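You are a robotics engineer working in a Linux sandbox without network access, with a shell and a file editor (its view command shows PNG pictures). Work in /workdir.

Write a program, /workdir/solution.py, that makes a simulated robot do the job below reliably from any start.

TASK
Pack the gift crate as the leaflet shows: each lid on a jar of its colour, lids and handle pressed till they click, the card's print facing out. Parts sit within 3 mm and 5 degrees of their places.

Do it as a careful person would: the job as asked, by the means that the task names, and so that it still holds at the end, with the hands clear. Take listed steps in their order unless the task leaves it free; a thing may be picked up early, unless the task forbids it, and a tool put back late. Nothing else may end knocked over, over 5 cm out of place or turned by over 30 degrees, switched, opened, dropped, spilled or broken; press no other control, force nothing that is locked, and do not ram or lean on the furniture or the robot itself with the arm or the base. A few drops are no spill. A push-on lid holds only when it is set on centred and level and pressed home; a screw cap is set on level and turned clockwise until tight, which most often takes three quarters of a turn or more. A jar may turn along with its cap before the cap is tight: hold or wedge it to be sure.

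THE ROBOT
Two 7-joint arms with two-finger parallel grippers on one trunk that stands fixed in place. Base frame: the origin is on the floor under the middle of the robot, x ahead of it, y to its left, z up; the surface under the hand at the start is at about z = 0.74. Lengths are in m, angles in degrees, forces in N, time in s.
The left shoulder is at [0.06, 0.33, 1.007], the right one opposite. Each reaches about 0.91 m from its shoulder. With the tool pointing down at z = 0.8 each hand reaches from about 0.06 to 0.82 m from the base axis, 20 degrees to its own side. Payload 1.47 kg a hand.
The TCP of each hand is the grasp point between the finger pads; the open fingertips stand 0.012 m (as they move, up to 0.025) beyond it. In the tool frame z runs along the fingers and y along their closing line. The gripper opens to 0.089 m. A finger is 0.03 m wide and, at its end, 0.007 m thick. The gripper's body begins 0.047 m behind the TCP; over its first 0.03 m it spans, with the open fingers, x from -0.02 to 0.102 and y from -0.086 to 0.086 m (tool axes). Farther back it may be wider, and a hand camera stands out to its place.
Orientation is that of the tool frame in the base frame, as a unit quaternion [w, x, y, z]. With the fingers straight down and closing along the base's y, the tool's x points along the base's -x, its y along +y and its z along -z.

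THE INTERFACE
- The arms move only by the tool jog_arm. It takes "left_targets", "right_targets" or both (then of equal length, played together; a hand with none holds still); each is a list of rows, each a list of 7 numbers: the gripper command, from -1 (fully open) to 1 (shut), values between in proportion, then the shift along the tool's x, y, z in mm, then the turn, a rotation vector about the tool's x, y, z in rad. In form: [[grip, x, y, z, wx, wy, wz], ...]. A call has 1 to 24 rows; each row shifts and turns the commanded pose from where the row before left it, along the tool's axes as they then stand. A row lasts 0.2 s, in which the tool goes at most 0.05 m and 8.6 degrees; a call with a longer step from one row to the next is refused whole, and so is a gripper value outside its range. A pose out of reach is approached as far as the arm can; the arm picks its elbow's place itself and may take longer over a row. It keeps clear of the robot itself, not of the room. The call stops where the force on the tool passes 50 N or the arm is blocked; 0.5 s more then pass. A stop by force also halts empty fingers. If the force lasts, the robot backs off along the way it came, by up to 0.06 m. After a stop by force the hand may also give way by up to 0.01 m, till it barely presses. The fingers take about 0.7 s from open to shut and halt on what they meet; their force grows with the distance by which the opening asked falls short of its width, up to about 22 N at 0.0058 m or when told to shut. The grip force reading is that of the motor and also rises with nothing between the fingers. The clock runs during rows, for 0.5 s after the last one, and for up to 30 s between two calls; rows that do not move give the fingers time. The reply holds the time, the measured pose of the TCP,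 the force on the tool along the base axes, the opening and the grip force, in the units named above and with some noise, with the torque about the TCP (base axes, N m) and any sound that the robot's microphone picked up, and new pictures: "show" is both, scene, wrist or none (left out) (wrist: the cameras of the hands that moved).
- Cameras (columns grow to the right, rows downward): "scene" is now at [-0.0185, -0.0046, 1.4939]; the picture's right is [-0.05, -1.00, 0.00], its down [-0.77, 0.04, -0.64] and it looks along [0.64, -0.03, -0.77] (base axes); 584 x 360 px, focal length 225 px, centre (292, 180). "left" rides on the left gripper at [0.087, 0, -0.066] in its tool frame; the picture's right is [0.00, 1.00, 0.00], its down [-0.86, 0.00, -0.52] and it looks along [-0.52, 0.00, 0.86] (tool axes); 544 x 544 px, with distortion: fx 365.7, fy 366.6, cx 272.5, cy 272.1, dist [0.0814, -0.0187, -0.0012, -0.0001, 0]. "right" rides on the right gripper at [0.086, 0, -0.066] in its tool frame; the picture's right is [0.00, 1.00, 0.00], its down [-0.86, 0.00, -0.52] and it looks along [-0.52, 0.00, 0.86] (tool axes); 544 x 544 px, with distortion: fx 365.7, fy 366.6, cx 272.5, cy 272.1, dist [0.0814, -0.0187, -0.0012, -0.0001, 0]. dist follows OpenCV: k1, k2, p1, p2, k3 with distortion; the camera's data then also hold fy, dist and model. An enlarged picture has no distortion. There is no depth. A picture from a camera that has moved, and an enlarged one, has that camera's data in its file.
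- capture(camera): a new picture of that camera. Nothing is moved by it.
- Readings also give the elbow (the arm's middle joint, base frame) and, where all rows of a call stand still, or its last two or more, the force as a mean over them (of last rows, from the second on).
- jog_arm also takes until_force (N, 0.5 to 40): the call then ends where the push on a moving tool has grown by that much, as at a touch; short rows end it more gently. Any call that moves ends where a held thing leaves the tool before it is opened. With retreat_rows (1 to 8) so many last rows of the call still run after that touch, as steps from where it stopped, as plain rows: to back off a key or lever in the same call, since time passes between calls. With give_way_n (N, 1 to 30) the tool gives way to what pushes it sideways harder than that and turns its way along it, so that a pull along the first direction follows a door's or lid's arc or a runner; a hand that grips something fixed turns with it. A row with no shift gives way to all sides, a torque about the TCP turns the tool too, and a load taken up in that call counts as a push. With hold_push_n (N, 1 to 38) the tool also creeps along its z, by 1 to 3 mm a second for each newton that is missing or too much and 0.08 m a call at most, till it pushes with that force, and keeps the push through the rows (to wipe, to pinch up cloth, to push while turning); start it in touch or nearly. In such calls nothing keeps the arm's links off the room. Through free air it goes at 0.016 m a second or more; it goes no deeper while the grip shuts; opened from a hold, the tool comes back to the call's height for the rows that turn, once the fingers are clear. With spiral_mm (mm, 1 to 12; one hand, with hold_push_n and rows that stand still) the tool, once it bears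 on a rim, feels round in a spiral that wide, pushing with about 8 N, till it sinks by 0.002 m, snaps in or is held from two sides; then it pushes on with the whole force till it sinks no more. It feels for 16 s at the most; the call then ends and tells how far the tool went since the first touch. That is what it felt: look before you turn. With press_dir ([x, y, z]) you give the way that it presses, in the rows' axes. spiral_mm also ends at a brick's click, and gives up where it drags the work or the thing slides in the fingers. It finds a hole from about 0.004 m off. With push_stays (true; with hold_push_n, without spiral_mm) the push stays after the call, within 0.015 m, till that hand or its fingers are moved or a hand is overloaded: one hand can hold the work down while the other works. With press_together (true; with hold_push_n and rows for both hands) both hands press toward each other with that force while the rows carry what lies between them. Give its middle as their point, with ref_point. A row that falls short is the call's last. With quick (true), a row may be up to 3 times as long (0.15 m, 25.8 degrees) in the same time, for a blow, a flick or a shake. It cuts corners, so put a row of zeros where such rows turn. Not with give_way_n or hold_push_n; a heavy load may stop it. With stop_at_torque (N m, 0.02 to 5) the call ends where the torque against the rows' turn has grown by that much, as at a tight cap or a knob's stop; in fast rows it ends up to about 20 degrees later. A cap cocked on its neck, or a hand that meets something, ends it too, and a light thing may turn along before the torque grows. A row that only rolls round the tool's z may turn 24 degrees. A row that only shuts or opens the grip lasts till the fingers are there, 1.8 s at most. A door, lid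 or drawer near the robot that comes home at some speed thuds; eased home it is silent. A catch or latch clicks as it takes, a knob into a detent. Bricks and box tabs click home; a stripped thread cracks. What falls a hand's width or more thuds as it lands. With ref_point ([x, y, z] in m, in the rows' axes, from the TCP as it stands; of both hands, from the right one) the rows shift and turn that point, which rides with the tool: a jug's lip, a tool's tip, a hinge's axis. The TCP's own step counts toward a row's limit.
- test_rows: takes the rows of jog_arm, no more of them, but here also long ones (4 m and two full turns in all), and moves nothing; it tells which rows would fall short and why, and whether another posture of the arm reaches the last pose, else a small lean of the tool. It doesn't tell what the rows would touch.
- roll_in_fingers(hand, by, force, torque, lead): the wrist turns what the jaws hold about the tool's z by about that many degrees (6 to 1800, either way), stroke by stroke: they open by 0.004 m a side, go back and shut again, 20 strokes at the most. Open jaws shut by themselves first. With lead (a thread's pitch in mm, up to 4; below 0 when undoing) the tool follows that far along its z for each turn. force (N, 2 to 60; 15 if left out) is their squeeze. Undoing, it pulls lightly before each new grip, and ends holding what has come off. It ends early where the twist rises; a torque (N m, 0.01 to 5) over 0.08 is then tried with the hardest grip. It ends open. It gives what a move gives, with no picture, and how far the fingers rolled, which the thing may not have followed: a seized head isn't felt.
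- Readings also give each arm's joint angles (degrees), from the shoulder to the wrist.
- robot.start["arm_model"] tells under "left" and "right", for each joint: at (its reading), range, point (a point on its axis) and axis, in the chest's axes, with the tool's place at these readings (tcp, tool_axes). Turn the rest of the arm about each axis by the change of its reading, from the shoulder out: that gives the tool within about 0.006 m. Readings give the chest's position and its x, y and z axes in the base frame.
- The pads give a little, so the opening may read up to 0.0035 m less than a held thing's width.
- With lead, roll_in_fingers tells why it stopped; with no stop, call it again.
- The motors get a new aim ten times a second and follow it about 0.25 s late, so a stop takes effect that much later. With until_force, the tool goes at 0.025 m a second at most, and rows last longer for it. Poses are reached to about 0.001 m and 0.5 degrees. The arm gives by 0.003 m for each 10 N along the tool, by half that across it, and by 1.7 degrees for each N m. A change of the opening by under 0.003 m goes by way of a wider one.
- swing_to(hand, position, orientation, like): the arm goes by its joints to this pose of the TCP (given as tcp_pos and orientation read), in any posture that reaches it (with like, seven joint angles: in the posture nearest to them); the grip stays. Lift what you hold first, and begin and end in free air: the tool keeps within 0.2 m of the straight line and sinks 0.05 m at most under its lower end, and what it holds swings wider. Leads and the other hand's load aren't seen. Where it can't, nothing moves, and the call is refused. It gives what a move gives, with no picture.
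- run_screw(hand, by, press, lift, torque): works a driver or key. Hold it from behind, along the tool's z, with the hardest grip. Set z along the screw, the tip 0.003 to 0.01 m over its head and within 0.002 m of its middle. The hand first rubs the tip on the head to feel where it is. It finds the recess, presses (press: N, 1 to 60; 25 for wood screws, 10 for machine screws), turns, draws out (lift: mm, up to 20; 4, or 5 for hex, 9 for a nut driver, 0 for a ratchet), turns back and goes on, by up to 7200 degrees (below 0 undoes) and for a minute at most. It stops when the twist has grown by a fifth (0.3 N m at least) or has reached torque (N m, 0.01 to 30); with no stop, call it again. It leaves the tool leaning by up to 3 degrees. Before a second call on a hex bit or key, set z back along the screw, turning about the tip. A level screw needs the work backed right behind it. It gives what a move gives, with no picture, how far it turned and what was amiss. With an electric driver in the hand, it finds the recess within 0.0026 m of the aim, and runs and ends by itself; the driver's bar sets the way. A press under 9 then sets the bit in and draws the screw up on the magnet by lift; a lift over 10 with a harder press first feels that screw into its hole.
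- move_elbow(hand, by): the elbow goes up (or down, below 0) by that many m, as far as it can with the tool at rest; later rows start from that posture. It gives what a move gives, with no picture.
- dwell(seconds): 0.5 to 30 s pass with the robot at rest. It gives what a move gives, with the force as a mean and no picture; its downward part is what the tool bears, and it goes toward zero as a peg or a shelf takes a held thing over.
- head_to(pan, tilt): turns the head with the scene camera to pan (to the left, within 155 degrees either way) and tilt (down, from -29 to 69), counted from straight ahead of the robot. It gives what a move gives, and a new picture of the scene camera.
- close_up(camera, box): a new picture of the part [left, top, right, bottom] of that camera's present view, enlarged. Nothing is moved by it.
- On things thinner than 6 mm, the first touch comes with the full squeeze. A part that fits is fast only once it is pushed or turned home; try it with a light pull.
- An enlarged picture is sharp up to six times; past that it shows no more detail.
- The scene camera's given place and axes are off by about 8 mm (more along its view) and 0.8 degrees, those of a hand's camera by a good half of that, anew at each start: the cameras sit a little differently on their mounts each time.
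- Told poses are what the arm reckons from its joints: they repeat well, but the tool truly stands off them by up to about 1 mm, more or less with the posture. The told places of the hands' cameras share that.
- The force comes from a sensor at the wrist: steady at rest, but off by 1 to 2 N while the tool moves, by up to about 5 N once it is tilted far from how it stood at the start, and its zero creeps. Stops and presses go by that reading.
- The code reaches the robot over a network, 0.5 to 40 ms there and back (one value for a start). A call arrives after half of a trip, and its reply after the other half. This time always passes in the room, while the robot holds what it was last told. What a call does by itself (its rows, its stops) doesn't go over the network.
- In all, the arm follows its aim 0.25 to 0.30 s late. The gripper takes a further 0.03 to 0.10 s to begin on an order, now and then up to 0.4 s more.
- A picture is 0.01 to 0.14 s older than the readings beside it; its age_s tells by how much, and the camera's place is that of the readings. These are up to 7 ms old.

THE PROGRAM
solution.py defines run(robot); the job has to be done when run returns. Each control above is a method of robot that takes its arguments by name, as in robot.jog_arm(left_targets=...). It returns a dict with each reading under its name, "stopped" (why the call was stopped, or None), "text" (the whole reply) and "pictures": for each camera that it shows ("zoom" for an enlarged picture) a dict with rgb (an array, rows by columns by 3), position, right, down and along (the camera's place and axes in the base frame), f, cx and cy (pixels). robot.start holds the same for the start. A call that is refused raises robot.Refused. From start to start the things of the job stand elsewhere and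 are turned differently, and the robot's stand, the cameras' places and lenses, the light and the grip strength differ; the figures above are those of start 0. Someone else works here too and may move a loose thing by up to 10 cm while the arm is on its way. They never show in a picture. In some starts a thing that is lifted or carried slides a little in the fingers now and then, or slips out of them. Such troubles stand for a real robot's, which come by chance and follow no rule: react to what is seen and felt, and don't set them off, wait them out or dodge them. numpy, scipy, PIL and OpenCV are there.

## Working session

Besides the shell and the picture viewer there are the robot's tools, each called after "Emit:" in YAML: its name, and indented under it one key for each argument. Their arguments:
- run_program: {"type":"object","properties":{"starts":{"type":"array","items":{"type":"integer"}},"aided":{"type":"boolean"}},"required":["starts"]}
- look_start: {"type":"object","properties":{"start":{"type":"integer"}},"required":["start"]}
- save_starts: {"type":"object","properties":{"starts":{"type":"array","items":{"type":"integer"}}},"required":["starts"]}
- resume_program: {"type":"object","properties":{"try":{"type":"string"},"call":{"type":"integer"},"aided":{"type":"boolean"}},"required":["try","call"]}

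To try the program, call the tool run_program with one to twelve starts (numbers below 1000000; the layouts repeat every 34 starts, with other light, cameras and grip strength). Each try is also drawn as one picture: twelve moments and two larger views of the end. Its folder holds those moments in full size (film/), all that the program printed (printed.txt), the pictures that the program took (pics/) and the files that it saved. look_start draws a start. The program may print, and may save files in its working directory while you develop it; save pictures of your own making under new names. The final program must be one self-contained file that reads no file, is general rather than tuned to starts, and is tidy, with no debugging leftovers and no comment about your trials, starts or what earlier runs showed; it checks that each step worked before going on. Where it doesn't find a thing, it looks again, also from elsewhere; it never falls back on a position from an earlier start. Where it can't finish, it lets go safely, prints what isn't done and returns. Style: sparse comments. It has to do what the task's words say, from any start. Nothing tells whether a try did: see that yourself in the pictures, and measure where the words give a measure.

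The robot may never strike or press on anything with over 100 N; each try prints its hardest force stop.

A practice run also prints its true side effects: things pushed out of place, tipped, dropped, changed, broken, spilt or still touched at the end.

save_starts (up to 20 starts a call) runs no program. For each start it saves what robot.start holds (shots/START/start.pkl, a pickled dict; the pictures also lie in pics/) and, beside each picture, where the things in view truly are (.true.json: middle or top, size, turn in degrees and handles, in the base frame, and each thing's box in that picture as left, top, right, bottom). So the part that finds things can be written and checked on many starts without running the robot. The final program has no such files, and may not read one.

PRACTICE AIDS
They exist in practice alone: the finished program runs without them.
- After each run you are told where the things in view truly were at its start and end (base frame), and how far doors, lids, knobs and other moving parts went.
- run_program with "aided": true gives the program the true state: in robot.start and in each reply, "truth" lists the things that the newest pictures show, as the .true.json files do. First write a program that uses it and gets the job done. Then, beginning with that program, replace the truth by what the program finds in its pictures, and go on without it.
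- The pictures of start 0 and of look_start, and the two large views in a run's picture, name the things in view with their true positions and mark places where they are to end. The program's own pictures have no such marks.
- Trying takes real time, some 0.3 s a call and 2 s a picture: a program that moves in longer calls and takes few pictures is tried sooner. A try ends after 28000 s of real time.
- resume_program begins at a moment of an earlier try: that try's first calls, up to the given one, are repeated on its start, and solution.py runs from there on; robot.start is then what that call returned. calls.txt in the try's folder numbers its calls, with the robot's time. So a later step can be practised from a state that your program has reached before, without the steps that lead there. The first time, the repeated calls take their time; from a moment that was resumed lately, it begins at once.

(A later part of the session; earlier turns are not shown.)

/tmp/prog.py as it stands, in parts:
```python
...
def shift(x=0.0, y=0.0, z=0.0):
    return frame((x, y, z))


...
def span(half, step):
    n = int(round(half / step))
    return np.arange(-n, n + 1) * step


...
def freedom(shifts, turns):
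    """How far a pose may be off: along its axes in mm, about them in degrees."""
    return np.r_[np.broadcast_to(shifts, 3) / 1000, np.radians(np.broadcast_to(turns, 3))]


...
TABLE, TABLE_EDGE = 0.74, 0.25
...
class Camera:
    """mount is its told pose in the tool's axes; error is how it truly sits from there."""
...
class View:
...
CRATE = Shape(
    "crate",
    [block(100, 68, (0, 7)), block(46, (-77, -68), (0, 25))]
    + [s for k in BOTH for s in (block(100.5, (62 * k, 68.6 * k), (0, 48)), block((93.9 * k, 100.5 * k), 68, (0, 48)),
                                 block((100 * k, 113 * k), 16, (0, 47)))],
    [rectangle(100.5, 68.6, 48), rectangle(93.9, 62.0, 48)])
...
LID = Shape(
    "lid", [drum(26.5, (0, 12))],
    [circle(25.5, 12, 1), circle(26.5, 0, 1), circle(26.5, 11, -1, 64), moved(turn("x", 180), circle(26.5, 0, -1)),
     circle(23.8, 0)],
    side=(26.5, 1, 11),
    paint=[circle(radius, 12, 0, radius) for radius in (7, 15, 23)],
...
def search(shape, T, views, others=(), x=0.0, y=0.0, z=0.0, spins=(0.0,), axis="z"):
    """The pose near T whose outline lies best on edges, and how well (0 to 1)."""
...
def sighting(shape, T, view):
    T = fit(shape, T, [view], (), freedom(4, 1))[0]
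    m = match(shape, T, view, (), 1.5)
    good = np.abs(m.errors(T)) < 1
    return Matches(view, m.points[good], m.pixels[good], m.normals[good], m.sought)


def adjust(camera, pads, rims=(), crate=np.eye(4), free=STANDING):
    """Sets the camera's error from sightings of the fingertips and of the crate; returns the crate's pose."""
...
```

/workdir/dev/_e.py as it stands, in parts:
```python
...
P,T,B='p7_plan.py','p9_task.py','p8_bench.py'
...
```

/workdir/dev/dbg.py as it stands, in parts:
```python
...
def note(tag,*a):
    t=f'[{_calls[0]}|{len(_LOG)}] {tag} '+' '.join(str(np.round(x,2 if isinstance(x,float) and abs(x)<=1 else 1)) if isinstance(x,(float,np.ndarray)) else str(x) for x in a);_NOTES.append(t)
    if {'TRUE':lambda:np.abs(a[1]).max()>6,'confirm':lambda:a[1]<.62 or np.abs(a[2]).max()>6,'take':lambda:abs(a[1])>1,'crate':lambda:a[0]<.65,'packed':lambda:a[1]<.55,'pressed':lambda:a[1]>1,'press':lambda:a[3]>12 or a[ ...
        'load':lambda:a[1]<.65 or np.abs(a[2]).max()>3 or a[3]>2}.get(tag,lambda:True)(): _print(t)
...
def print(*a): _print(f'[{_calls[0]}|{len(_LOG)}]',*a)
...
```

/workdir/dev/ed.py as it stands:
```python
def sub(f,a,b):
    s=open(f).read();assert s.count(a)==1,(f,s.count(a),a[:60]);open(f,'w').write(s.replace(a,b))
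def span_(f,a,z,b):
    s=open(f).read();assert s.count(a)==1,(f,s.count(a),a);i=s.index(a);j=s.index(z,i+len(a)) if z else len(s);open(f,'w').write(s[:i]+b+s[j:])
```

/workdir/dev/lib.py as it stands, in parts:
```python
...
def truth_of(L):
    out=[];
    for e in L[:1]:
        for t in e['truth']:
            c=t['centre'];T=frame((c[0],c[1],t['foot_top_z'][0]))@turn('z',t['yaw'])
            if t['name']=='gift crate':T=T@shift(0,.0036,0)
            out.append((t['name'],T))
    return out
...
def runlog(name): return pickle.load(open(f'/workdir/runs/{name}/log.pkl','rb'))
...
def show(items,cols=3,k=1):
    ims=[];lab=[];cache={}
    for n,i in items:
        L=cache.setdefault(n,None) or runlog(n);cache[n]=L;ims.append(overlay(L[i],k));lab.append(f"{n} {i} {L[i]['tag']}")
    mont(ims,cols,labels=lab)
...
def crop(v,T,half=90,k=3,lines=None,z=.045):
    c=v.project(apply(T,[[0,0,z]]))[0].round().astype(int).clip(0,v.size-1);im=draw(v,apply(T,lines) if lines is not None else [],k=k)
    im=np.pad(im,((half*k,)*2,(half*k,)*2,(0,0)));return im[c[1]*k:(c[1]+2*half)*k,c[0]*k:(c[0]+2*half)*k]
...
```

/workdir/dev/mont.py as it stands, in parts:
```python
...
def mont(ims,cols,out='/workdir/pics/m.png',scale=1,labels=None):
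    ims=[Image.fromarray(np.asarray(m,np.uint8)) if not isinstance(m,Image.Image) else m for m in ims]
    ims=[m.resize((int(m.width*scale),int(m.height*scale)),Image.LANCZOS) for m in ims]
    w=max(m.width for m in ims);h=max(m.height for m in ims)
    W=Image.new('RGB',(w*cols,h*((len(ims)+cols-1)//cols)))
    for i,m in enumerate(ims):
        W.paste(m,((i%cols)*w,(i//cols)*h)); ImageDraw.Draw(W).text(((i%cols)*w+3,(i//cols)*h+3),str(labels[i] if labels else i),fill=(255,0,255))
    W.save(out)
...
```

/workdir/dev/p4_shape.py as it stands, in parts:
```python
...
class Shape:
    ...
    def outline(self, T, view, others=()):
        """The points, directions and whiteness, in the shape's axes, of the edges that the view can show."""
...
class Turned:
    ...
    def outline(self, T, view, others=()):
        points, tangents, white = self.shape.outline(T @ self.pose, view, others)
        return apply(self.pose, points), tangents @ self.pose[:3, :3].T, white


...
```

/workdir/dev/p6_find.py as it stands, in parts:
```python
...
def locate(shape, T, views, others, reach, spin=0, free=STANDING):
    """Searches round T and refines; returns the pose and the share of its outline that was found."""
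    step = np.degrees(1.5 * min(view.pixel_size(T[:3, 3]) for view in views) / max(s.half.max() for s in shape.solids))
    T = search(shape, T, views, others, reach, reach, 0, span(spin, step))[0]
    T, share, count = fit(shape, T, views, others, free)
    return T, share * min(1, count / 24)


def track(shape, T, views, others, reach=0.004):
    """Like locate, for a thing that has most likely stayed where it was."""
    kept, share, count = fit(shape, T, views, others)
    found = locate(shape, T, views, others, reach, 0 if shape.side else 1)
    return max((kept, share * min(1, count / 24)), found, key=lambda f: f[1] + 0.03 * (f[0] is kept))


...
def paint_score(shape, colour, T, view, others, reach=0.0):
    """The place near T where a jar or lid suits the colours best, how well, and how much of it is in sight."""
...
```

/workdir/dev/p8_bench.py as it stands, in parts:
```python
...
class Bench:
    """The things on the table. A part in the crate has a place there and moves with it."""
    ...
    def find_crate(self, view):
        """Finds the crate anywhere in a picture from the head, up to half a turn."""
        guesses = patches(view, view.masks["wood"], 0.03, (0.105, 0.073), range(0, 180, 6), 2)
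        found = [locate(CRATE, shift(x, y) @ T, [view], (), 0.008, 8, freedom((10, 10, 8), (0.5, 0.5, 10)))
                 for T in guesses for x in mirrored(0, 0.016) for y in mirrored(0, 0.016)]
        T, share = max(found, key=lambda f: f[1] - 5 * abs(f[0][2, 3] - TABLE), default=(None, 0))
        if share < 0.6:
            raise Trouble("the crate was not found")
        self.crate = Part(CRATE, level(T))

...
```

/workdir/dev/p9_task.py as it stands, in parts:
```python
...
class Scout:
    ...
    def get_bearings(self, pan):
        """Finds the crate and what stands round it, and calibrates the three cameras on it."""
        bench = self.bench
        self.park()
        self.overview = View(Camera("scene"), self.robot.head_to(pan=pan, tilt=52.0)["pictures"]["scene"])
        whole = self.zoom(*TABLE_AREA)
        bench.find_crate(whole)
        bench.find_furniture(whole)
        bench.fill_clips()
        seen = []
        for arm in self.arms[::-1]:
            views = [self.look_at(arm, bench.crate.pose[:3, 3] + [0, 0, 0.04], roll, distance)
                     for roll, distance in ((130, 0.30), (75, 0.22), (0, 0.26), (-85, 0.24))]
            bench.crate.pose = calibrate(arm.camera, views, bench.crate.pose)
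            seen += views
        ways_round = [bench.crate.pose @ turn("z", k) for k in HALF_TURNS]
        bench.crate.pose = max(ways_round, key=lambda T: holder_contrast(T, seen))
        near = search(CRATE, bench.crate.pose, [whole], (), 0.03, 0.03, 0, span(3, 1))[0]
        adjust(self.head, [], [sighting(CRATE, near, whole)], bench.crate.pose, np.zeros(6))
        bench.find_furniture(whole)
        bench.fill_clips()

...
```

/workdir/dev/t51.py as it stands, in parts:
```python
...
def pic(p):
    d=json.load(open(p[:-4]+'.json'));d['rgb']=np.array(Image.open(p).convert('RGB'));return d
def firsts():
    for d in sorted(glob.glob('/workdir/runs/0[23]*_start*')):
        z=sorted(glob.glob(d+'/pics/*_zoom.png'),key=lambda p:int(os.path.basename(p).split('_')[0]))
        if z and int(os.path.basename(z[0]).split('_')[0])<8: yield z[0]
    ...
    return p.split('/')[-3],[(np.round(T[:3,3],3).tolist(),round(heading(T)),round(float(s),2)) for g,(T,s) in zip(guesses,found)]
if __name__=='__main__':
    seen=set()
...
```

Emit:
run_program:
  starts: [63,97,34,38,54,55,57,59]
  aided: true

```text
start 63: the program ran to its end; ended at 1181 s after 756 calls; force stops 0; side effects: none; picture: runs/035_start63/film.png
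truly, at the start (base frame, m): gift crate middle [0.664, 0.033, 0.764], turned 101.0 degrees; long divider middle [0.728, 0.32, 0.766], turned -90.0 degrees; short divider middle [0.654, 0.32, 0.766], turned 0.0 degrees; short divider middle [0.691, 0.32, 0.766], turned 0.0 degrees; chilli jar middle [0.288, 0.306, 0.782], turned -75.0 degrees; chilli jar middle [0.521, 0.166, 0.782], turned 4.0 degrees; celery jar middle [0.537, 0.363, 0.786], turned -103.0 degrees; celery jar middle [0.42, 0.106, 0.782], turned -145.0 degrees; cheese jar middle [0.783, 0.304, 0.782], turned -103.0 degrees; cheese jar middle [0.402, 0.292, 0.782], turned 60.0 degrees; gift card middle [0.732, -0.204, 0.774], turned -90.0 degrees; red lid middle [0.411, -0.296, 0.746], turned -111.0 degrees; red lid middle [0.592, -0.418, 0.746], turned -35.0 degrees; green lid middle [0.512, -0.16, 0.75], turned 62.0 degrees; green lid middle [0.64, -0.174, 0.75], turned 94.0 degrees; yellow lid middle [0.48, 0.021, 0.746], turned 3.0 degrees
truly, at the end (base frame, m): gift crate middle [0.665, 0.031, 0.764], turned 101.0 degrees; long divider middle [0.661, 0.03, 0.767], turned -79.0 degrees; short divider middle [0.655, 0.061, 0.767], turned -80.0 degrees; short divider middle [0.667, -0.002, 0.767], turned 100.0 degrees; chilli jar middle [0.642, -0.038, 0.789], turned -155.0 degrees; chilli jar middle [0.706, -0.027, 0.789], turned -68.0 degrees; celery jar middle [0.63, 0.023, 0.789], turned -86.0 degrees; celery jar middle [0.694, 0.035, 0.789], turned -120.0 degrees; cheese jar middle [0.619, 0.087, 0.789], turned -131.0 degrees; cheese jar middle [0.682, 0.099, 0.789], turned 47.0 degrees; gift card middle [0.732, -0.204, 0.774], turned -90.0 degrees; red lid middle [0.706, -0.027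, 0.829], turned -116.0 degrees; red lid middle [0.642, -0.038, 0.829], turned -24.0 degrees; green lid middle [0.63, 0.023, 0.829], turned -92.0 degrees; green lid middle [0.694, 0.035, 0.829], turned 120.0 degrees; yellow lid middle [0.682, 0.099, 0.829], turned 59.0 degrees
[292|26] confirm red jar 0.84 [9.6 5.2]
[369|32] moved green jar [537.2 363.9]
[751|67] Stopped: zero-size array to reduction operation maximum which has no identity.
[755|67] Not packed: card.
[756|67] FINAL 16 worst 248.0 ['gift card [-243.   47.   -6.] tilt 0']
[756|67] calls 756 cpu 89

start 97: the program ran to its end; ended at 1659 s after 953 calls; force stops 0; side effects: none; picture: runs/035_start97/film.png
truly, at the start (base frame, m): gift crate middle [0.664, 0.033, 0.764], turned 101.0 degrees; long divider middle [0.728, 0.32, 0.766], turned -90.0 degrees; short divider middle [0.654, 0.32, 0.766], turned 0.0 degrees; short divider middle [0.691, 0.32, 0.766], turned 0.0 degrees; chilli jar middle [0.288, 0.306, 0.782], turned -75.0 degrees; chilli jar middle [0.521, 0.166, 0.782], turned 4.0 degrees; celery jar middle [0.537, 0.363, 0.786], turned -103.0 degrees; celery jar middle [0.42, 0.106, 0.782], turned -145.0 degrees; cheese jar middle [0.783, 0.304, 0.782], turned -103.0 degrees; cheese jar middle [0.402, 0.292, 0.782], turned 60.0 degrees; gift card middle [0.732, -0.204, 0.774], turned -90.0 degrees; red lid middle [0.411, -0.296, 0.746], turned -111.0 degrees; red lid middle [0.592, -0.418, 0.746], turned -35.0 degrees; green lid middle [0.512, -0.16, 0.75], turned 62.0 degrees; green lid middle [0.64, -0.174, 0.75], turned 94.0 degrees; yellow lid middle [0.48, 0.021, 0.746], turned 3.0 degrees
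truly, at the end (base frame, m): gift crate middle [0.666, 0.032, 0.764], turned 101.0 degrees; long divider middle [0.661, 0.032, 0.767], turned -79.0 degrees; short divider middle [0.655, 0.063, 0.767], turned -79.0 degrees; short divider middle [0.668, 0.0, 0.767], turned 101.0 degrees; chilli jar middle [0.642, -0.038, 0.789], turned -154.0 degrees; chilli jar middle [0.706, -0.025, 0.789], turned -68.0 degrees; celery jar middle [0.631, 0.025, 0.789], turned -85.0 degrees; celery jar middle [0.694, 0.037, 0.789], turned -121.0 degrees; cheese jar middle [0.619, 0.088, 0.789], turned -130.0 degrees; cheese jar middle [0.682, 0.1, 0.789], turned 48.0 degrees; gift card middle [0.732, -0.204, 0.774], turned -90.0 degrees; red lid middle [0.706, -0.025, 0.829], turned -86.0 degrees; red lid middle [0.642, -0.038, 0.829], turned -17.0 degrees; green lid middle [0.694, 0.037, 0.829], turned 81.0 degrees; green lid middle [0.631, 0.025, 0.829], turned 90.0 degrees; yellow lid middle [0.682, 0.1, 0.829], turned 67.0 degrees
[64|11] moved yellow jar [782.4 304.1]
[209|20] moved red jar [521.  165.2]
[248|23] moved yellow lid [480.2  21.8]
[248|23] moved green jar [481.4 126.1]
[292|26] confirm red jar 0.75 [-18.   -2.1]
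[292|26] Trying again: the red jar is not where it was.
[310|29] moved yellow jar [402.5 290.8]
[310|29] hunt red jar 0.7 [288.4 305.1 782.7] 0.85
[323|32] hunt red jar 0.72 [288.1 305.1 782.5] 0.65
[335|33] confirm red jar 0.75 [-18.   -2.1]
[335|33] Trying again: the red jar is not where it was.
[352|36] moved yellow lid [480.9  18.2]
[352|36] moved yellow jar [402.3 291. ]
[352|36] hunt red jar 0.7 [288.3 305.1 782.7] 0.58
[365|39] hunt red jar 0.71 [288.1 304.9 782. ] 1.1
[377|40] confirm red jar 0.71 [-18.3  -2.5]
[377|40] Trying again: the red jar is not where it was.
[394|43] moved yellow lid [481.1  18.4]
[394|43] moved yellow jar [402.2 290.3]
[394|43] hunt red jar 0.69 [288.4 305.1 782.2] 1.3
[407|46] hunt red jar 0.67 [288.  305.1 782.2] 1.7
[420|49] hunt red jar 0.72 [288.1 304.9 782.3] 1.1
[432|50] confirm red jar 0.78 [-18.2  -2.3]
[474|54] moved yellow jar [401.9 292.4]
[514|57] moved green jar [536.4 363.9]
[547|60] confirm yellow jar 0.66 [-23.3  -2.2]
[600|66] moved red lid [ 410.3 -296.1]
[636|69] moved green lid [ 512.1 -159.4]
[675|72] moved red lid [ 592.1 -417.9]
[719|75] moved yellow lid [479.6  22. ]
[759|78] moved green lid [ 639.4 -174. ]
[804|81] moved yellow lid [ 399.4 -154.1]
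[853|86] inspect [-0.2 -0.3] [-0.4  0.3] [-0.7 -0.4] [-1.  -0.9] [-1.2  0. ] [-2.2 -1.3]
[853|86] straighten yellow lid
[948|96] Stopped: zero-size array to reduction operation maximum which has no identity.
[952|96] Not packed: card.
[953|96] FINAL 16 worst 249.0 ['gift card [-244.   48.   -6.] tilt 0']
[953|96] calls 953 cpu 296

start 34: the program ran to its end; ended at 306 s after 162 calls; force stops 0; side effects: none; picture: runs/035_start34/film.png
truly, at the start (base frame, m): gift crate middle [0.59, -0.06, 0.764], turned -90.0 degrees; long divider middle [0.728, 0.22, 0.766], turned -90.0 degrees; short divider middle [0.654, 0.22, 0.766], turned 0.0 degrees; short divider middle [0.691, 0.22, 0.766], turned 0.0 degrees; chilli jar middle [0.862, 0.22, 0.782], turned -77.0 degrees; chilli jar middle [0.428, -0.105, 0.782], turned -154.0 degrees; celery jar middle [0.512, 0.3, 0.786], turned -90.0 degrees; celery jar middle [0.73, 0.012, 0.782], turned -93.0 degrees; cheese jar middle [0.411, 0.309, 0.782], turned 124.0 degrees; cheese jar middle [0.41, 0.135, 0.782], turned 51.0 degrees; gift card middle [0.748, -0.31, 0.774], turned -91.0 degrees; red lid middle [0.388, -0.231, 0.746], turned 69.0 degrees; red lid middle [0.686, -0.286, 0.75], turned 84.0 degrees; green lid middle [0.652, -0.358, 0.75], turned -102.0 degrees; green lid middle [0.708, -0.061, 0.746], turned 94.0 degrees; yellow lid middle [0.425, 0.029, 0.746], turned 11.0 degrees
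truly, at the end (base frame, m): gift crate middle [0.59, -0.059, 0.764], turned -90.0 degrees; long divider middle [0.728, 0.22, 0.766], turned -90.0 degrees; short divider middle [0.654, 0.22, 0.766], turned 0.0 degrees; short divider middle [0.691, 0.22, 0.766], turned 0.0 degrees; chilli jar middle [0.862, 0.22, 0.782], turned -77.0 degrees; chilli jar middle [0.428, -0.105, 0.782], turned -154.0 degrees; celery jar middle [0.512, 0.3, 0.786], turned -90.0 degrees; celery jar middle [0.73, 0.012, 0.782], turned -93.0 degrees; cheese jar middle [0.411, 0.309, 0.782], turned 124.0 degrees; cheese jar middle [0.41, 0.135, 0.782], turned 51.0 degrees; gift card middle [0.523, -0.059, 0.78], turned -90.0 degrees; red lid middle [0.388, -0.231, 0.746], turned 69.0 degrees; red lid middle [0.692, -0.285, 0.75], turned 83.0 degrees; green lid middle [0.656, -0.357, 0.75], turned -103.0 degrees; green lid middle [0.708, -0.061, 0.746], turned 94.0 degrees; yellow lid middle [0.425, 0.029, 0.746], turned 11.0 degrees
[0|0] MODE 0
[82|12] hand_over card
[161|18] The crate is packed.
[162|18] FINAL 16 worst 457.6 14 out
[162|18] calls 162 cpu 71

start 38: the program ran to its end; ended at 373 s after 208 calls; force stops 0; side effects: none; picture: runs/035_start38/film.png
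truly, at the start (base frame, m): gift crate middle [0.572, 0.054, 0.764], turned -88.0 degrees; long divider middle [0.74, 0.322, 0.766], turned -91.0 degrees; short divider middle [0.666, 0.324, 0.766], turned -1.0 degrees; short divider middle [0.703, 0.323, 0.766], turned -1.0 degrees; chilli jar middle [0.603, 0.366, 0.786], turned -31.0 degrees; chilli jar middle [0.447, -0.058, 0.782], turned -91.0 degrees; celery jar middle [0.409, 0.338, 0.782], turned 128.0 degrees; celery jar middle [0.613, 0.237, 0.786], turned -84.0 degrees; cheese jar middle [0.52, 0.286, 0.786], turned 21.0 degrees; cheese jar middle [0.417, 0.102, 0.782], turned 38.0 degrees; gift card middle [0.732, -0.204, 0.774], turned -90.0 degrees; red lid middle [0.651, -0.416, 0.746], turned 118.0 degrees; red lid middle [0.889, -0.218, 0.746], turned 59.0 degrees; green lid middle [0.712, 0.138, 0.746], turned -58.0 degrees; green lid middle [0.716, 0.002, 0.746], turned -144.0 degrees; yellow lid middle [0.391, -0.139, 0.746], turned -148.0 degrees
truly, at the end (base frame, m): gift crate middle [0.573, 0.053, 0.764], turned -87.0 degrees; long divider middle [0.74, 0.322, 0.766], turned -91.0 degrees; short divider middle [0.666, 0.324, 0.766], turned -1.0 degrees; short divider middle [0.703, 0.323, 0.766], turned -1.0 degrees; chilli jar middle [0.603, 0.366, 0.786], turned -31.0 degrees; chilli jar middle [0.447, -0.058, 0.782], turned -91.0 degrees; celery jar middle [0.409, 0.338, 0.782], turned 128.0 degrees; celery jar middle [0.613, 0.237, 0.786], turned -84.0 degrees; cheese jar middle [0.52, 0.286, 0.786], turned 21.0 degrees; cheese jar middle [0.417, 0.102, 0.782], turned 38.0 degrees; gift card middle [0.506, 0.049, 0.78], turned -88.0 degrees; red lid middle [0.651, -0.416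, 0.746], turned 118.0 degrees; red lid middle [0.889, -0.218, 0.746], turned 59.0 degrees; green lid middle [0.712, 0.138, 0.746], turned -58.0 degrees; green lid middle [0.716, 0.002, 0.746], turned -144.0 degrees; yellow lid middle [0.391, -0.139, 0.746], turned -148.0 degrees
[0|0] MODE 0
[81|12] hand_over card
[105|13] hand_over card
[130|14] hand_over card
[162|16] load card 0.82 [ 3.1 -0.1 -1. ] 0.15
[207|20] The crate is packed.
[208|20] FINAL 16 worst 543.1 14 out
[208|20] calls 208 cpu 79

start 54: the program ran to its end; ended at 338 s after 197 calls; force stops 0; side effects: none; picture: runs/035_start54/film.png
truly, at the start (base frame, m): gift crate middle [0.59, -0.11, 0.764], turned -90.0 degrees; long divider middle [0.738, 0.208, 0.766], turned -87.0 degrees; short divider middle [0.664, 0.205, 0.766], turned 3.0 degrees; short divider middle [0.701, 0.206, 0.766], turned 3.0 degrees; chilli jar middle [0.851, 0.193, 0.782], turned 170.0 degrees; chilli jar middle [0.33, 0.146, 0.782], turned -161.0 degrees; celery jar middle [0.518, 0.277, 0.786], turned -87.0 degrees; celery jar middle [0.438, -0.046, 0.782], turned 97.0 degrees; cheese jar middle [0.6, 0.281, 0.786], turned 33.0 degrees; cheese jar middle [0.728, -0.015, 0.782], turned -15.0 degrees; gift card middle [0.732, -0.354, 0.774], turned -90.0 degrees; red lid middle [0.379, -0.291, 0.746], turned 135.0 degrees; red lid middle [0.674, -0.312, 0.75], turned -90.0 degrees; green lid middle [0.517, -0.42, 0.75], turned 178.0 degrees; green lid middle [0.789, -0.401, 0.746], turned -162.0 degrees; yellow lid middle [0.463, -0.195, 0.746], turned 67.0 degrees
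truly, at the end (base frame, m): gift crate middle [0.59, -0.11, 0.764], turned -90.0 degrees; long divider middle [0.738, 0.208, 0.766], turned -87.0 degrees; short divider middle [0.664, 0.205, 0.766], turned 3.0 degrees; short divider middle [0.701, 0.206, 0.766], turned 3.0 degrees; chilli jar middle [0.851, 0.193, 0.782], turned 170.0 degrees; chilli jar middle [0.33, 0.146, 0.782], turned -161.0 degrees; celery jar middle [0.518, 0.277, 0.786], turned -87.0 degrees; celery jar middle [0.438, -0.046, 0.782], turned 97.0 degrees; cheese jar middle [0.6, 0.281, 0.786], turned 33.0 degrees; cheese jar middle [0.728, -0.015, 0.782], turned -15.0 degrees; gift card middle [0.523, -0.111, 0.78], turned -90.0 degrees; red lid middle [0.379, -0.291, 0.746], turned 135.0 degrees; red lid middle [0.674, -0.312, 0.75], turned -90.0 degrees; green lid middle [0.517, -0.42, 0.75], turned 178.0 degrees; green lid middle [0.789, -0.401, 0.746], turned -162.0 degrees; yellow lid middle [0.463, -0.195, 0.746], turned 67.0 degrees
[0|0] MODE 1
[78|12] hand_over card
[99|13] hand_over card
[123|14] hand_over card
[151|16] load card 0.93 [ 1.3 -0.2  3.1] 0.25
[196|20] The crate is packed.
[197|20] FINAL 16 worst 455.7 14 out
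[197|20] calls 197 cpu 69

start 55: the program ran to its end; ended at 348 s after 199 calls; force stops 0; side effects: none; picture: runs/035_start55/film.png
truly, at the start (base frame, m): gift crate middle [0.589, -0.066, 0.764], turned -89.0 degrees; long divider middle [0.728, 0.22, 0.766], turned -90.0 degrees; short divider middle [0.654, 0.22, 0.766], turned 0.0 degrees; short divider middle [0.691, 0.22, 0.766], turned 0.0 degrees; chilli jar middle [0.733, -0.01, 0.782], turned 154.0 degrees; chilli jar middle [0.805, 0.276, 0.782], turned -55.0 degrees; celery jar middle [0.36, 0.337, 0.782], turned 57.0 degrees; celery jar middle [0.404, -0.105, 0.782], turned 154.0 degrees; cheese jar middle [0.54, 0.31, 0.786], turned 96.0 degrees; cheese jar middle [0.39, 0.173, 0.782], turned 24.0 degrees; gift card middle [0.734, -0.302, 0.774], turned -90.0 degrees; red lid middle [0.396, -0.237, 0.746], turned -90.0 degrees; red lid middle [0.731, -0.127, 0.746], turned 99.0 degrees; green lid middle [0.607, -0.263, 0.75], turned -92.0 degrees; green lid middle [0.826, -0.35, 0.746], turned 15.0 degrees; yellow lid middle [0.504, -0.518, 0.746], turned -5.0 degrees
truly, at the end (base frame, m): gift crate middle [0.589, -0.066, 0.764], turned -89.0 degrees; long divider middle [0.728, 0.22, 0.766], turned -90.0 degrees; short divider middle [0.654, 0.22, 0.766], turned 0.0 degrees; short divider middle [0.691, 0.22, 0.766], turned 0.0 degrees; chilli jar middle [0.733, -0.01, 0.782], turned 154.0 degrees; chilli jar middle [0.805, 0.276, 0.782], turned -55.0 degrees; celery jar middle [0.36, 0.337, 0.782], turned 57.0 degrees; celery jar middle [0.404, -0.105, 0.782], turned 154.0 degrees; cheese jar middle [0.54, 0.31, 0.786], turned 96.0 degrees; cheese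 jar middle [0.39, 0.173, 0.782], turned 24.0 degrees; gift card middle [0.521, -0.067, 0.78], turned -89.0 degrees; red lid middle [0.396, -0.237, 0.746], turned -90.0 degrees; red lid middle [0.731, -0.127, 0.746], turned 99.0 degrees; green lid middle [0.607, -0.263, 0.75], turned -92.0 degrees; green lid middle [0.826, -0.35, 0.746], turned 15.0 degrees; yellow lid middle [0.504, -0.518, 0.746], turned -5.0 degrees
[0|0] MODE 1
[78|11] hand_over card
[103|12] hand_over card
[123|13] hand_over card
[198|19] The crate is packed.
[199|19] FINAL 16 worst 450.7 14 out
[199|19] calls 199 cpu 70

start 57: the program ran to its end; ended at 341 s after 201 calls; force stops 0; side effects: none; picture: runs/035_start57/film.png
truly, at the start (base frame, m): gift crate middle [0.622, 0.051, 0.764], turned 170.0 degrees; long divider middle [0.728, 0.32, 0.766], turned -90.0 degrees; short divider middle [0.654, 0.32, 0.766], turned 0.0 degrees; short divider middle [0.691, 0.32, 0.766], turned 0.0 degrees; chilli jar middle [0.594, 0.32, 0.786], turned 70.0 degrees; chilli jar middle [0.41, 0.272, 0.782], turned 157.0 degrees; celery jar middle [0.512, 0.4, 0.786], turned -90.0 degrees; celery jar middle [0.594, 0.24, 0.786], turned 110.0 degrees; cheese jar middle [0.883, 0.373, 0.782], turned 46.0 degrees; cheese jar middle [0.428, 0.133, 0.782], turned 75.0 degrees; gift card middle [0.732, -0.204, 0.774], turned -90.0 degrees; red lid middle [0.633, -0.395, 0.746], turned 79.0 degrees; red lid middle [0.513, -0.262, 0.75], turned 37.0 degrees; green lid middle [0.638, -0.148, 0.75], turned -15.0 degrees; green lid middle [0.869, -0.257, 0.746], turned -17.0 degrees; yellow lid middle [0.437, 0.03, 0.746], turned 9.0 degrees
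truly, at the end (base frame, m): gift crate middle [0.621, 0.051, 0.764], turned 171.0 degrees; long divider middle [0.728, 0.32, 0.766], turned -90.0 degrees; short divider middle [0.654, 0.32, 0.766], turned 0.0 degrees; short divider middle [0.691, 0.32, 0.766], turned 0.0 degrees; chilli jar middle [0.594, 0.32, 0.786], turned 70.0 degrees; chilli jar middle [0.41, 0.272, 0.782], turned 157.0 degrees; celery jar middle [0.512, 0.4, 0.786], turned -90.0 degrees; celery jar middle [0.594, 0.24, 0.786], turned 110.0 degrees; cheese jar middle [0.883, 0.373, 0.782], turned 46.0 degrees; cheese jar middle [0.428, 0.133, 0.782], turned 75.0 degrees; gift card middle [0.632, 0.117, 0.78], turned 170.0 degrees; red lid middle [0.633, -0.395, 0.746], turned 79.0 degrees; red lid middle [0.513, -0.262, 0.75], turned 37.0 degrees; green lid middle [0.638, -0.148, 0.75], turned -15.0 degrees; green lid middle [0.869, -0.257, 0.746], turned -17.0 degrees; yellow lid middle [0.437, 0.03, 0.746], turned 9.0 degrees
[0|0] MODE 1
[74|11] hand_over card
[100|12] hand_over card
[124|13] hand_over card
[200|19] The crate is packed.
[201|19] FINAL 16 worst 428.5 14 out
[201|19] calls 201 cpu 70

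start 59: the program ran to its end; ended at 330 s after 192 calls; force stops 0; side effects: none; picture: runs/035_start59/film.png
truly, at the start (base frame, m): gift crate middle [0.69, 0.084, 0.764], turned -126.0 degrees; long divider middle [0.778, 0.37, 0.766], turned -90.0 degrees; short divider middle [0.704, 0.37, 0.766], turned 0.0 degrees; short divider middle [0.741, 0.37, 0.766], turned 0.0 degrees; chilli jar middle [0.847, 0.377, 0.782], turned 169.0 degrees; chilli jar middle [0.483, 0.16, 0.782], turned -169.0 degrees; celery jar middle [0.562, 0.45, 0.786], turned -90.0 degrees; celery jar middle [0.603, 0.285, 0.786], turned 101.0 degrees; cheese jar middle [0.644, 0.45, 0.786], turned 30.0 degrees; cheese jar middle [0.39, 0.282, 0.782], turned 68.0 degrees; gift card middle [0.782, -0.154, 0.774], turned -90.0 degrees; red lid middle [0.52, -0.38, 0.746], turned 175.0 degrees; red lid middle [0.647, -0.122, 0.75], turned -43.0 degrees; green lid middle [0.46, 0.079, 0.746], turned -2.0 degrees; green lid middle [0.664, -0.207, 0.75], turned -107.0 degrees; yellow lid middle [0.465, -0.133, 0.746], turned 93.0 degrees
truly, at the end (base frame, m): gift crate middle [0.689, 0.084, 0.764], turned -126.0 degrees; long divider middle [0.778, 0.37, 0.766], turned -90.0 degrees; short divider middle [0.704, 0.37, 0.766], turned 0.0 degrees; short divider middle [0.741, 0.37, 0.766], turned 0.0 degrees; chilli jar middle [0.847, 0.377, 0.782], turned 169.0 degrees; chilli jar middle [0.483, 0.16, 0.782], turned -169.0 degrees; celery jar middle [0.562, 0.45, 0.786], turned -90.0 degrees; celery jar middle [0.603, 0.285, 0.786], turned 101.0 degrees; cheese jar middle [0.644, 0.45, 0.786], turned 30.0 degrees; cheese jar middle [0.39, 0.282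, 0.782], turned 68.0 degrees; gift card middle [0.635, 0.124, 0.78], turned -126.0 degrees; red lid middle [0.52, -0.38, 0.746], turned 175.0 degrees; red lid middle [0.648, -0.122, 0.75], turned -43.0 degrees; green lid middle [0.46, 0.079, 0.746], turned -2.0 degrees; green lid middle [0.665, -0.207, 0.75], turned -107.0 degrees; yellow lid middle [0.465, -0.133, 0.746], turned 93.0 degrees
[0|0] MODE 0
[73|11] hand_over card
[96|12] hand_over card
[119|13] hand_over card
[191|19] The crate is packed.
[192|19] FINAL 16 worst 554.2 14 out
[192|19] calls 192 cpu 47
```

```bash
cd /workdir/dev; sed -i "s/'inspect':lambda:np.abs(a).max()>1.6/'inspect':lambda:np.abs(a).max(initial=0)>1.6/" dbg.py; grep -n "red jar\|yellow jar" ../runs/035_start97/notes.txt | head -60; cat > t57.py <<'E'
from lib import *
L=runlog('035_start97')
for i in (25,32,49,50,59):
    e=L[i];print(i,e['tag'],[(c,np.round(T[:3,3]*1000).tolist()) for n,c,T,pl in e['parts'] if n=='jar' and pl is None],[(t['name'],t['centre']) for t in e['truth'] if 'jar' in t['name']])
show([('035_start97',i) for i in (25,49,50,59)],2)
E
python t57.py
```

```text
1:[64|11] moved yellow jar [782.4 304.1]
20:[209|20] moved red jar [521.  165.2]
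21:[209|20] confirm red jar 0.8 [ 0.  -0.2]
22:[217|21] confirm red jar 0.74 [ 0.2 -0.1]
23:[221|21] take red jar 0.0
33:[292|26] confirm red jar 0.75 [-18.   -2.1]
34:[310|29] moved yellow jar [402.5 290.8]
35:[310|29] hunt red jar 0.7 [288.4 305.1 782.7] 0.85
36:[323|32] hunt red jar 0.72 [288.1 305.1 782.5] 0.65
37:[335|33] confirm red jar 0.75 [-18.   -2.1]
39:[352|36] moved yellow jar [402.3 291. ]
40:[352|36] hunt red jar 0.7 [288.3 305.1 782.7] 0.58
41:[365|39] hunt red jar 0.71 [288.1 304.9 782. ] 1.1
42:[377|40] confirm red jar 0.71 [-18.3  -2.5]
44:[394|43] moved yellow jar [402.2 290.3]
45:[394|43] hunt red jar 0.69 [288.4 305.1 782.2] 1.3
46:[407|46] hunt red jar 0.67 [288.  305.1 782.2] 1.7
47:[420|49] hunt red jar 0.72 [288.1 304.9 782.3] 1.1
48:[432|50] confirm red jar 0.78 [-18.2  -2.3]
49:[438|51] confirm red jar 0.82 [0.2 0.3]
50:[445|51] take red jar -0.3
55:[474|54] moved yellow jar [401.9 292.4]
56:[474|54] confirm yellow jar 0.85 [-0.1  0.2]
57:[484|55] confirm yellow jar 0.87 [0.2 0.1]
58:[491|55] take yellow jar -0.3
67:[547|60] confirm yellow jar 0.66 [-23.3  -2.2]
68:[553|61] confirm yellow jar 0.77 [ 0.  -0.4]
69:[560|61] take yellow jar 0.0
73:[591|65] packed red jar 0.71
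74:[591|65] packed red jar 0.67
77:[591|65] packed yellow jar 0.69
78:[591|65] packed yellow jar 0.66
86:[619|68] packed red jar 0.78
102:[698|74] packed red jar 0.8
110:[737|77] packed yellow jar 0.81
126:[827|83] packed yellow jar 0.55
25 fetch [('green', [556.0, 365.0, 744.0]), ('yellow', [420.0, 294.0, 740.0]), ('red', [306.0, 307.0, 740.0]), ('yellow', [782.0, 304.0, 740.0])] [('chilli jar', [0.288, 0.306, 0.782]), ('chilli jar', [0.706, -0.025, 0.789]), ('celery jar', [0.537, 0.363, 0.786]), ('celery jar', [0.693, 0.037, 0.789]), ('cheese jar', [0.783, 0.304, 0.782]), ('cheese jar', [0.402, 0.292, 0.782])]
32 fetch [('green', [556.0, 365.0, 744.0]), ('yellow', [420.0, 294.0, 740.0]), ('yellow', [805.0, 307.0, 740.0]), ('red', [307.0, 307.0, 740.0])] [('chilli jar', [0.288, 0.306, 0.782]), ('chilli jar', [0.706, -0.025, 0.789]), ('celery jar', [0.537, 0.363, 0.786]), ('celery jar', [0.693, 0.037, 0.789]), ('cheese jar', [0.783, 0.304, 0.782]), ('cheese jar', [0.402, 0.292, 0.782])]
49 fetch [('green', [556.0, 365.0, 744.0]), ('yellow', [420.0, 294.0, 740.0]), ('yellow', [805.0, 307.0, 740.0]), ('red', [307.0, 307.0, 740.0])] [('chilli jar', [0.288, 0.306, 0.782]), ('chilli jar', [0.706, -0.025, 0.789]), ('celery jar', [0.537, 0.363, 0.786]), ('celery jar', [0.693, 0.037, 0.789]), ('cheese jar', [0.783, 0.304, 0.782]), ('cheese jar', [0.402, 0.292, 0.782])]
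50 fetch_close [('green', [556.0, 365.0, 744.0]), ('yellow', [420.0, 294.0, 740.0]), ('yellow', [805.0, 307.0, 740.0]), ('red', [288.0, 305.0, 740.0])] [('chilli jar', [0.288, 0.306, 0.782]), ('chilli jar', [0.706, -0.025, 0.789]), ('celery jar', [0.537, 0.363, 0.786]), ('celery jar', [0.693, 0.037, 0.789]), ('cheese jar', [0.783, 0.304, 0.782]), ('cheese jar', [0.402, 0.292, 0.782])]
59 fetch [('yellow', [805.0, 307.0, 740.0])] [('chilli jar', [0.642, -0.038, 0.789]), ('chilli jar', [0.706, -0.025, 0.789]), ('celery jar', [0.631, 0.025, 0.789]), ('celery jar', [0.693, 0.037, 0.789]), ('cheese jar', [0.783, 0.304, 0.782]), ('cheese jar', [0.682, 0.1, 0.789])]
```

View /workdir/pics/m.png

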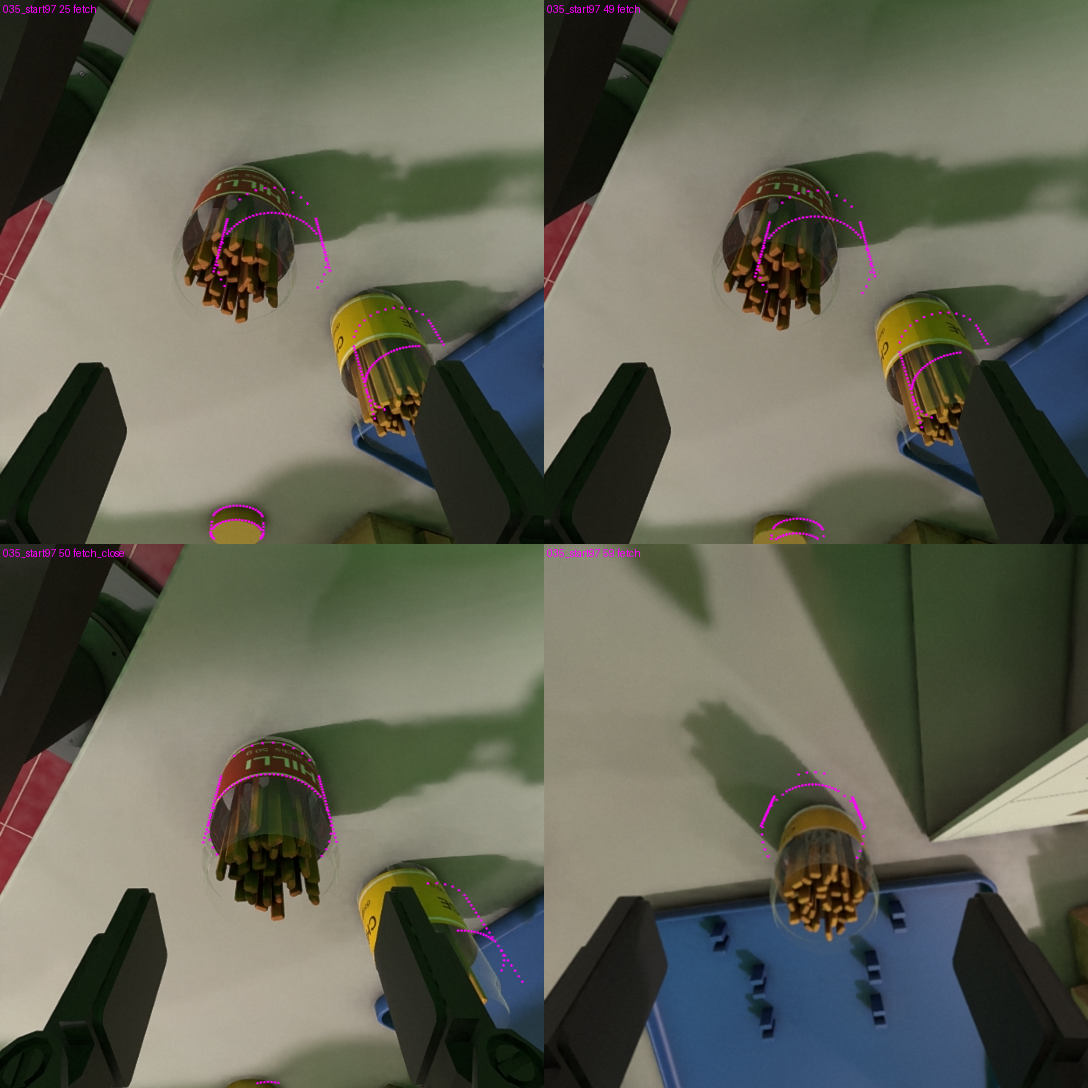

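```bash
cd /workdir/dev; cat > _e.py <<'E'
from ed import *
F,T,B='p6_find.py','p9_task.py','p8_bench.py'
sub(F,'''def track(shape''','''def locate_crate(guesses, view, spin):
    """Finds the crate's rim in a picture from the head; it starts from many sides, as grain can pass for a rim."""
    starts = [shift(x, y) @ T for T in guesses for x in span(0.024, 0.008) for y in span(0.016, 0.016)]
    found = [locate(CRATE, T, [view], (), 0.006, spin, freedom((10, 10, 8), (0.5, 0.5, 10))) for T in starts]
    return max(found, key=lambda f: f[1] - 5 * abs(f[0][2, 3] - TABLE), default=(None, 0))


def track(shape''')
span_(B,'        found = [locate(CRATE, shift','        if share < 0.6','''        T, share = locate_crate(guesses, view, 8)
''')
sub(T,'near = search(CRATE, bench.crate.pose, [whole], (), 0.03, 0.03, 0, span(3, 1))[0]','near = locate_crate([bench.crate.pose], whole, 3)[0]')
E
python _e.py; cat > t58.py <<'E'
from t51 import *
from multiprocessing import Pool
def job(p):
    d=p.split('/')[-3]
    try: L=runlog(d)
    except Exception: return None
    tr={(t['name'],tuple(t['centre'])):t for e in L[:6] for t in e['truth'] or []}.values()
    if not tr: return None
    C=L[8]['crate'];out=[]
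    for mode in 0,1:
        cam=Camera('scene');v=View(cam,pic(p))
        near=search(CRATE,C,[v],(),.03,.03,0,span(3,1))[0] if mode==0 else locate_crate([C],v,3)[0]
        adjust(cam,[],[sighting(CRATE,near,v)],C,np.zeros(6))
        E=[]
        for t in tr:
            if 'lid' in t['name']:
                T=shift(*t['centre'][:2],t['foot_top_z'][0]);U,s,_=paint_score(LID,t['name'].split()[0],T,v,(),.03)
                if s>.5: E.append((locate(LID,U,[v],(),.004)[0]-T)[:2,3]*1000)
        out.append(np.median(E,0).round().tolist() if E else None)
    B=Bench([]);B.find_crate(View(Camera('scene'),pic(p)))
    return d,out,((B.crate.pose-C)[:2,3]*1000).round().tolist()
if __name__=='__main__':
    seen={}
    for p in firsts(): seen[p.split('/')[-3].split('start')[1]]=p
    for r in Pool(2).map(job,list(seen.values())):
        if r: print(*r)
E
time python t58.py
```

```text
020_start2 [[1.0, 1.0], [1.0, 1.0]] [3.0, -8.0]
020_start3 [[-1.0, 1.0], [-1.0, 1.0]] [-9.0, 6.0]
020_start5 [[0.0, 1.0], [0.0, 1.0]] [1.0, 8.0]
026_start6 [[-2.0, 2.0], [-2.0, 2.0]] [-6.0, -0.0]
021_start13 [[0.0, 0.0], [0.0, 0.0]] [2.0, -3.0]
021_start15 [[1.0, 1.0], [1.0, 1.0]] [-2.0, 12.0]
021_start17 [[1.0, 3.0], [-2.0, 1.0]] [-1.0, 2.0]
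021_start36 [[-2.0, -0.0], [-2.0, -0.0]] [-21.0, 13.0]
021_start37 [[-1.0, 0.0], [-1.0, 0.0]] [-16.0, -4.0]
021_start39 [[0.0, -1.0], [0.0, -1.0]] [-1.0, -8.0]
021_start40 [[-2.0, 1.0], [-2.0, 1.0]] [-7.0, -5.0]
021_start41 [[2.0, -1.0], [2.0, -1.0]] [-22.0, -3.0]
021_start42 [[-0.0, 1.0], [-0.0, 1.0]] [3.0, 8.0]
021_start43 [[-1.0, 0.0], [-1.0, 0.0]] [-9.0, -10.0]
023_start70 [[-0.0, -1.0], [-0.0, -1.0]] [-6.0, 18.0]
023_start71 [[1.0, 1.0], [1.0, 1.0]] [-2.0, -1.0]
023_start74 [[-4.0, 3.0], [-4.0, 3.0]] [-2.0, 1.0]
023_start75 [[2.0, 3.0], [1.0, 3.0]] [-7.0, -3.0]
022_start76 [[1.0, 1.0], [1.0, 1.0]] [-4.0, -1.0]
022_start81 [[0.0, 2.0], [0.0, 2.0]] [1.0, 13.0]
026_start8 [[1.0, 1.0], [1.0, 1.0]] [-7.0, 6.0]
027_start104 [[-0.0, 0.0], [-0.0, 0.0]] [-7.0, -5.0]
028_start69 [[-1.0, 0.0], [-1.0, 0.0]] [-24.0, -3.0]
028_start73 [[1.0, -0.0], [1.0, -0.0]] [-6.0, 5.0]
027_start78 [[-0.0, 2.0], [-0.0, 2.0]] [15.0, 2.0]
028_start79 [[3.0, -0.0], [5.0, -1.0]] [-14.0, -6.0]
028_start82 [[2.0, -3.0], [1.0, -9.0]] [12.0, -12.0]
029_start103 [[-1.0, 3.0], [-1.0, 3.0]] [7.0, -10.0]
032_start112 [[-0.0, 2.0], [-0.0, 2.0]] [-5.0, 10.0]
032_start113 [[3.0, -11.0], [4.0, -2.0]] [23.0, -11.0]
032_start116 [[0.0, 2.0], [0.0, 2.0]] [1.0, 10.0]
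029_start19 [[-1.0, 1.0], [-1.0, 1.0]] [-2.0, -8.0]
029_start68 [[3.0, -8.0], [3.0, -8.0]] [10.0, 7.0]
029_start72 [[1.0, -0.0], [1.0, -0.0]] [1.0, -2.0]
029_start80 [[-3.0, 2.0], [-4.0, -4.0]] [19.0, -2.0]
032_start84 [[-1.0, 2.0], [-1.0, 2.0]] [13.0, 8.0]
029_start86 [[-2.0, 2.0], [-2.0, 1.0]] [-3.0, 4.0]
032_start105 [[-0.0, 1.0], [-0.0, 1.0]] [9.0, -13.0]
032_start107 [[0.0, -0.0], [0.0, -0.0]] [-18.0, 7.0]
032_start109 [[-0.0, 2.0], [-0.0, 2.0]] [8.0, -6.0]
032_start111 [[2.0, 0.0], [2.0, 0.0]] [-0.0, -8.0]
032_start117 [[-2.0, -1.0], [-2.0, -1.0]] [-12.0, -10.0]
032_start119 [[-1.0, -1.0], [-1.0, -1.0]] [-1.0, 2.0]
035_start34 [[1.0, -5.0], [0.0, 0.0]] [18.0, 24.0]
035_start38 [[1.0, 1.0], [1.0, 1.0]] [-6.0, -1.0]
035_start54 [[2.0, -0.0], [2.0, -0.0]] [-14.0, 23.0]
035_start55 [[1.0, 2.0], [0.0, 2.0]] [-1.0, 12.0]
035_start57 [[-0.0, 1.0], [-1.0, 1.0]] [-4.0, 2.0]
035_start59 [[-4.0, 2.0], [-4.0, 2.0]] [-26.0, 20.0]
035_start63 [[-4.0, -3.0], [0.0, 0.0]] [7.0, 7.0]
035_start97 [[18.0, 5.0], [-10.0, -3.0]] [12.0, 4.0]
real	0m56.697s
user	1m34.619s
sys	0m2.028s
```

```bash
cd /workdir/dev; sed -n 1,99p p4_shape.py; cat > t59.py <<'E'
from t51 import *
ims=[]
for d in '035_start97','028_start82':
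    p=[p for p in firsts() if d in p][0];L=runlog(d);C=L[8]['crate'];cam=Camera('scene');v=View(cam,pic(p))
    near,s=locate_crate([C],v,3);print(s,(near-C)[:3,3]*1000);m=sighting(CRATE,near,v)
    im0=crop(v,near,60,5,CRATE.outline(near,v)[0]);adjust(cam,[],[m],C,np.zeros(6));print(cam.error)
    ims+=[im0,crop(v,C,60,5,CRATE.outline(C,v)[0])]
mont(ims,2)
E
python t59.py
```

```text
# ---------------------------------------------------------------- the things of the job

def polyline(*corners, spacing=4.0, facing=(0, 0, 0)):
    """Rows of point, direction, facing and whiteness along lines between corners given in mm."""
    out = []
    for a, b in zip(np.array(corners[:-1], float), np.array(corners[1:], float)):
        length = np.linalg.norm(b - a)
        at = np.linspace(2, length - 2, int(round(length / spacing))) if length > 8 else length * np.array([0.4, 0.6])
        out += [np.r_[(a + s * (b - a) / length) / 1000, (b - a) / length, facing, 0] for s in at]
    return np.array(out)


def rectangle(x, y, z, spacing=4.0):
    (x0, x1), (y0, y1) = [(-e, e) if np.isscalar(e) else e for e in (x, y)]
    return polyline((x0, y0, z), (x1, y0, z), (x1, y1, z), (x0, y1, z), (x0, y0, z), spacing=spacing)


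def circle(radius, z, facing=0, count=48, white=False):
    """facing: 1 for a line that shows on the side toward the eye, -1 on the other side."""
    a = np.arange(count) * 2 * np.pi / count
    out, along = np.c_[np.cos(a), np.sin(a), 0 * a], np.c_[-np.sin(a), np.cos(a), 0 * a]
    return np.c_[(out * radius + [0, 0, z]) / 1000, along, out * facing + [0, 0, 0.3 * (facing < 0)], 0 * a + white]


def plate(half, thickness, height, bevel=0):
    x, y, top = half - bevel, thickness / 2, height - bevel
    lines = [polyline((-x, k * y, height), (x, k * y, height), spacing=5) for k in (1, -1)]
    lines += [polyline((-x, k * y, 0), (x, k * y, 0), spacing=5, facing=(0, k, 0)) for k in (1, -1)]
    lines += [polyline((j * half, k * y, top), (j * half, k * y, bevel), spacing=2.5) for j in (1, -1) for k in (1, -1)]
    return lines + [polyline((j * x, -y, height), (j * x, y, height)) for j in (1, -1)]


def slot(x, mouth, end):
    return [polyline((x - 2.3, y, mouth), (x - 2.3, y, end), (x + 2.3, y, end), (x + 2.3, y, mouth), spacing=1.5,
                     facing=(0, y / 4, 0)) for y in (2, -2)]


def moved(T, lines):
    return np.c_[apply(T, lines[:, :3]), lines[:, 3:6] @ T[:3, :3].T, lines[:, 6:9] @ T[:3, :3].T, lines[:, 9]]


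def facing(lines, eye, least=0.15):
    return lines[~lines[:, 6:9].any(1) | ((unit(eye - lines[:, :3]) * lines[:, 6:9]).sum(1) > least)]


@dataclass(eq=False)
class Shape:
    """Origin in the middle of the underside, x along the length, z up."""
    name: str
    solids: list
    lines: list
    marks: list = None      # lines that tell which way up it is
    opaque: list = None
    side: tuple = None      # radius and heights of a round part's wall
    paint: list = None      # rings that show its colour
    bare: list = None       # rings that do not

    def at(self, T):
        return [s.at(T) for s in self.solids]

    @cached_property
    def skin(self):
        return np.vstack([s.skin(0.008) for s in self.solids])

    @cached_property
    def middle(self):
        return (self.skin.min(0) + self.skin.max(0)) / 2

    @cached_property
    def flips(self):
        """No turn, and half turns about the three axes through the middle."""
        return [np.eye(4)] + [frame(self.middle) @ turn(axis, 180) @ frame(-self.middle) for axis in "xyz"]

    def visible(self, lines, T, view, others):
        lines = facing(np.vstack(lines), apply(inverse(T), view.eye))
        points = apply(T, lines[:, :3])
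        own = [s.at(T) for s in self.opaque or self.solids]
        shown = view.shows(points, own, -0.0006, anywhere=True)
        return lines[shown & view.shows(points, others)], shown.sum()

    def outline(self, T, view, others=()):
        """The points, directions and whiteness, in the shape's axes, of the edges that the view can show."""
        lines = list(self.lines)
        if self.side:
            (radius, low, high), (x, y, _) = self.side, apply(inverse(T), view.eye) * 1000
            for k in (1, -1) if np.hypot(x, y) > 2 * radius else ():
                a = np.arctan2(y, x) + k * np.arccos(radius / np.hypot(x, y))
                lines.append(polyline(*[(radius * np.cos(a), radius * np.sin(a), z) for z in (low, high)], spacing=3))
        lines = self.visible(lines, T, view, others)[0]
        return lines[:, :3], lines[:, 3:6], lines[:, 9] > 0


class Turned:
    side = None

    def __init__(self, shape, pose):
        self.shape, self.pose, self.solids = shape, pose, shape.at(pose)
0.7993827160493827 [20.8731  5.4742 -6.601 ]
[ 0.0018  0.0041 -0.0133 -0.0045  0.0066 -0.0193]
0.7932098765432098 [ 8.9787 -6.2139 12.6542]
[-0.0009  0.0027  0.0024 -0.0122 -0.0045  0.0031]
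```

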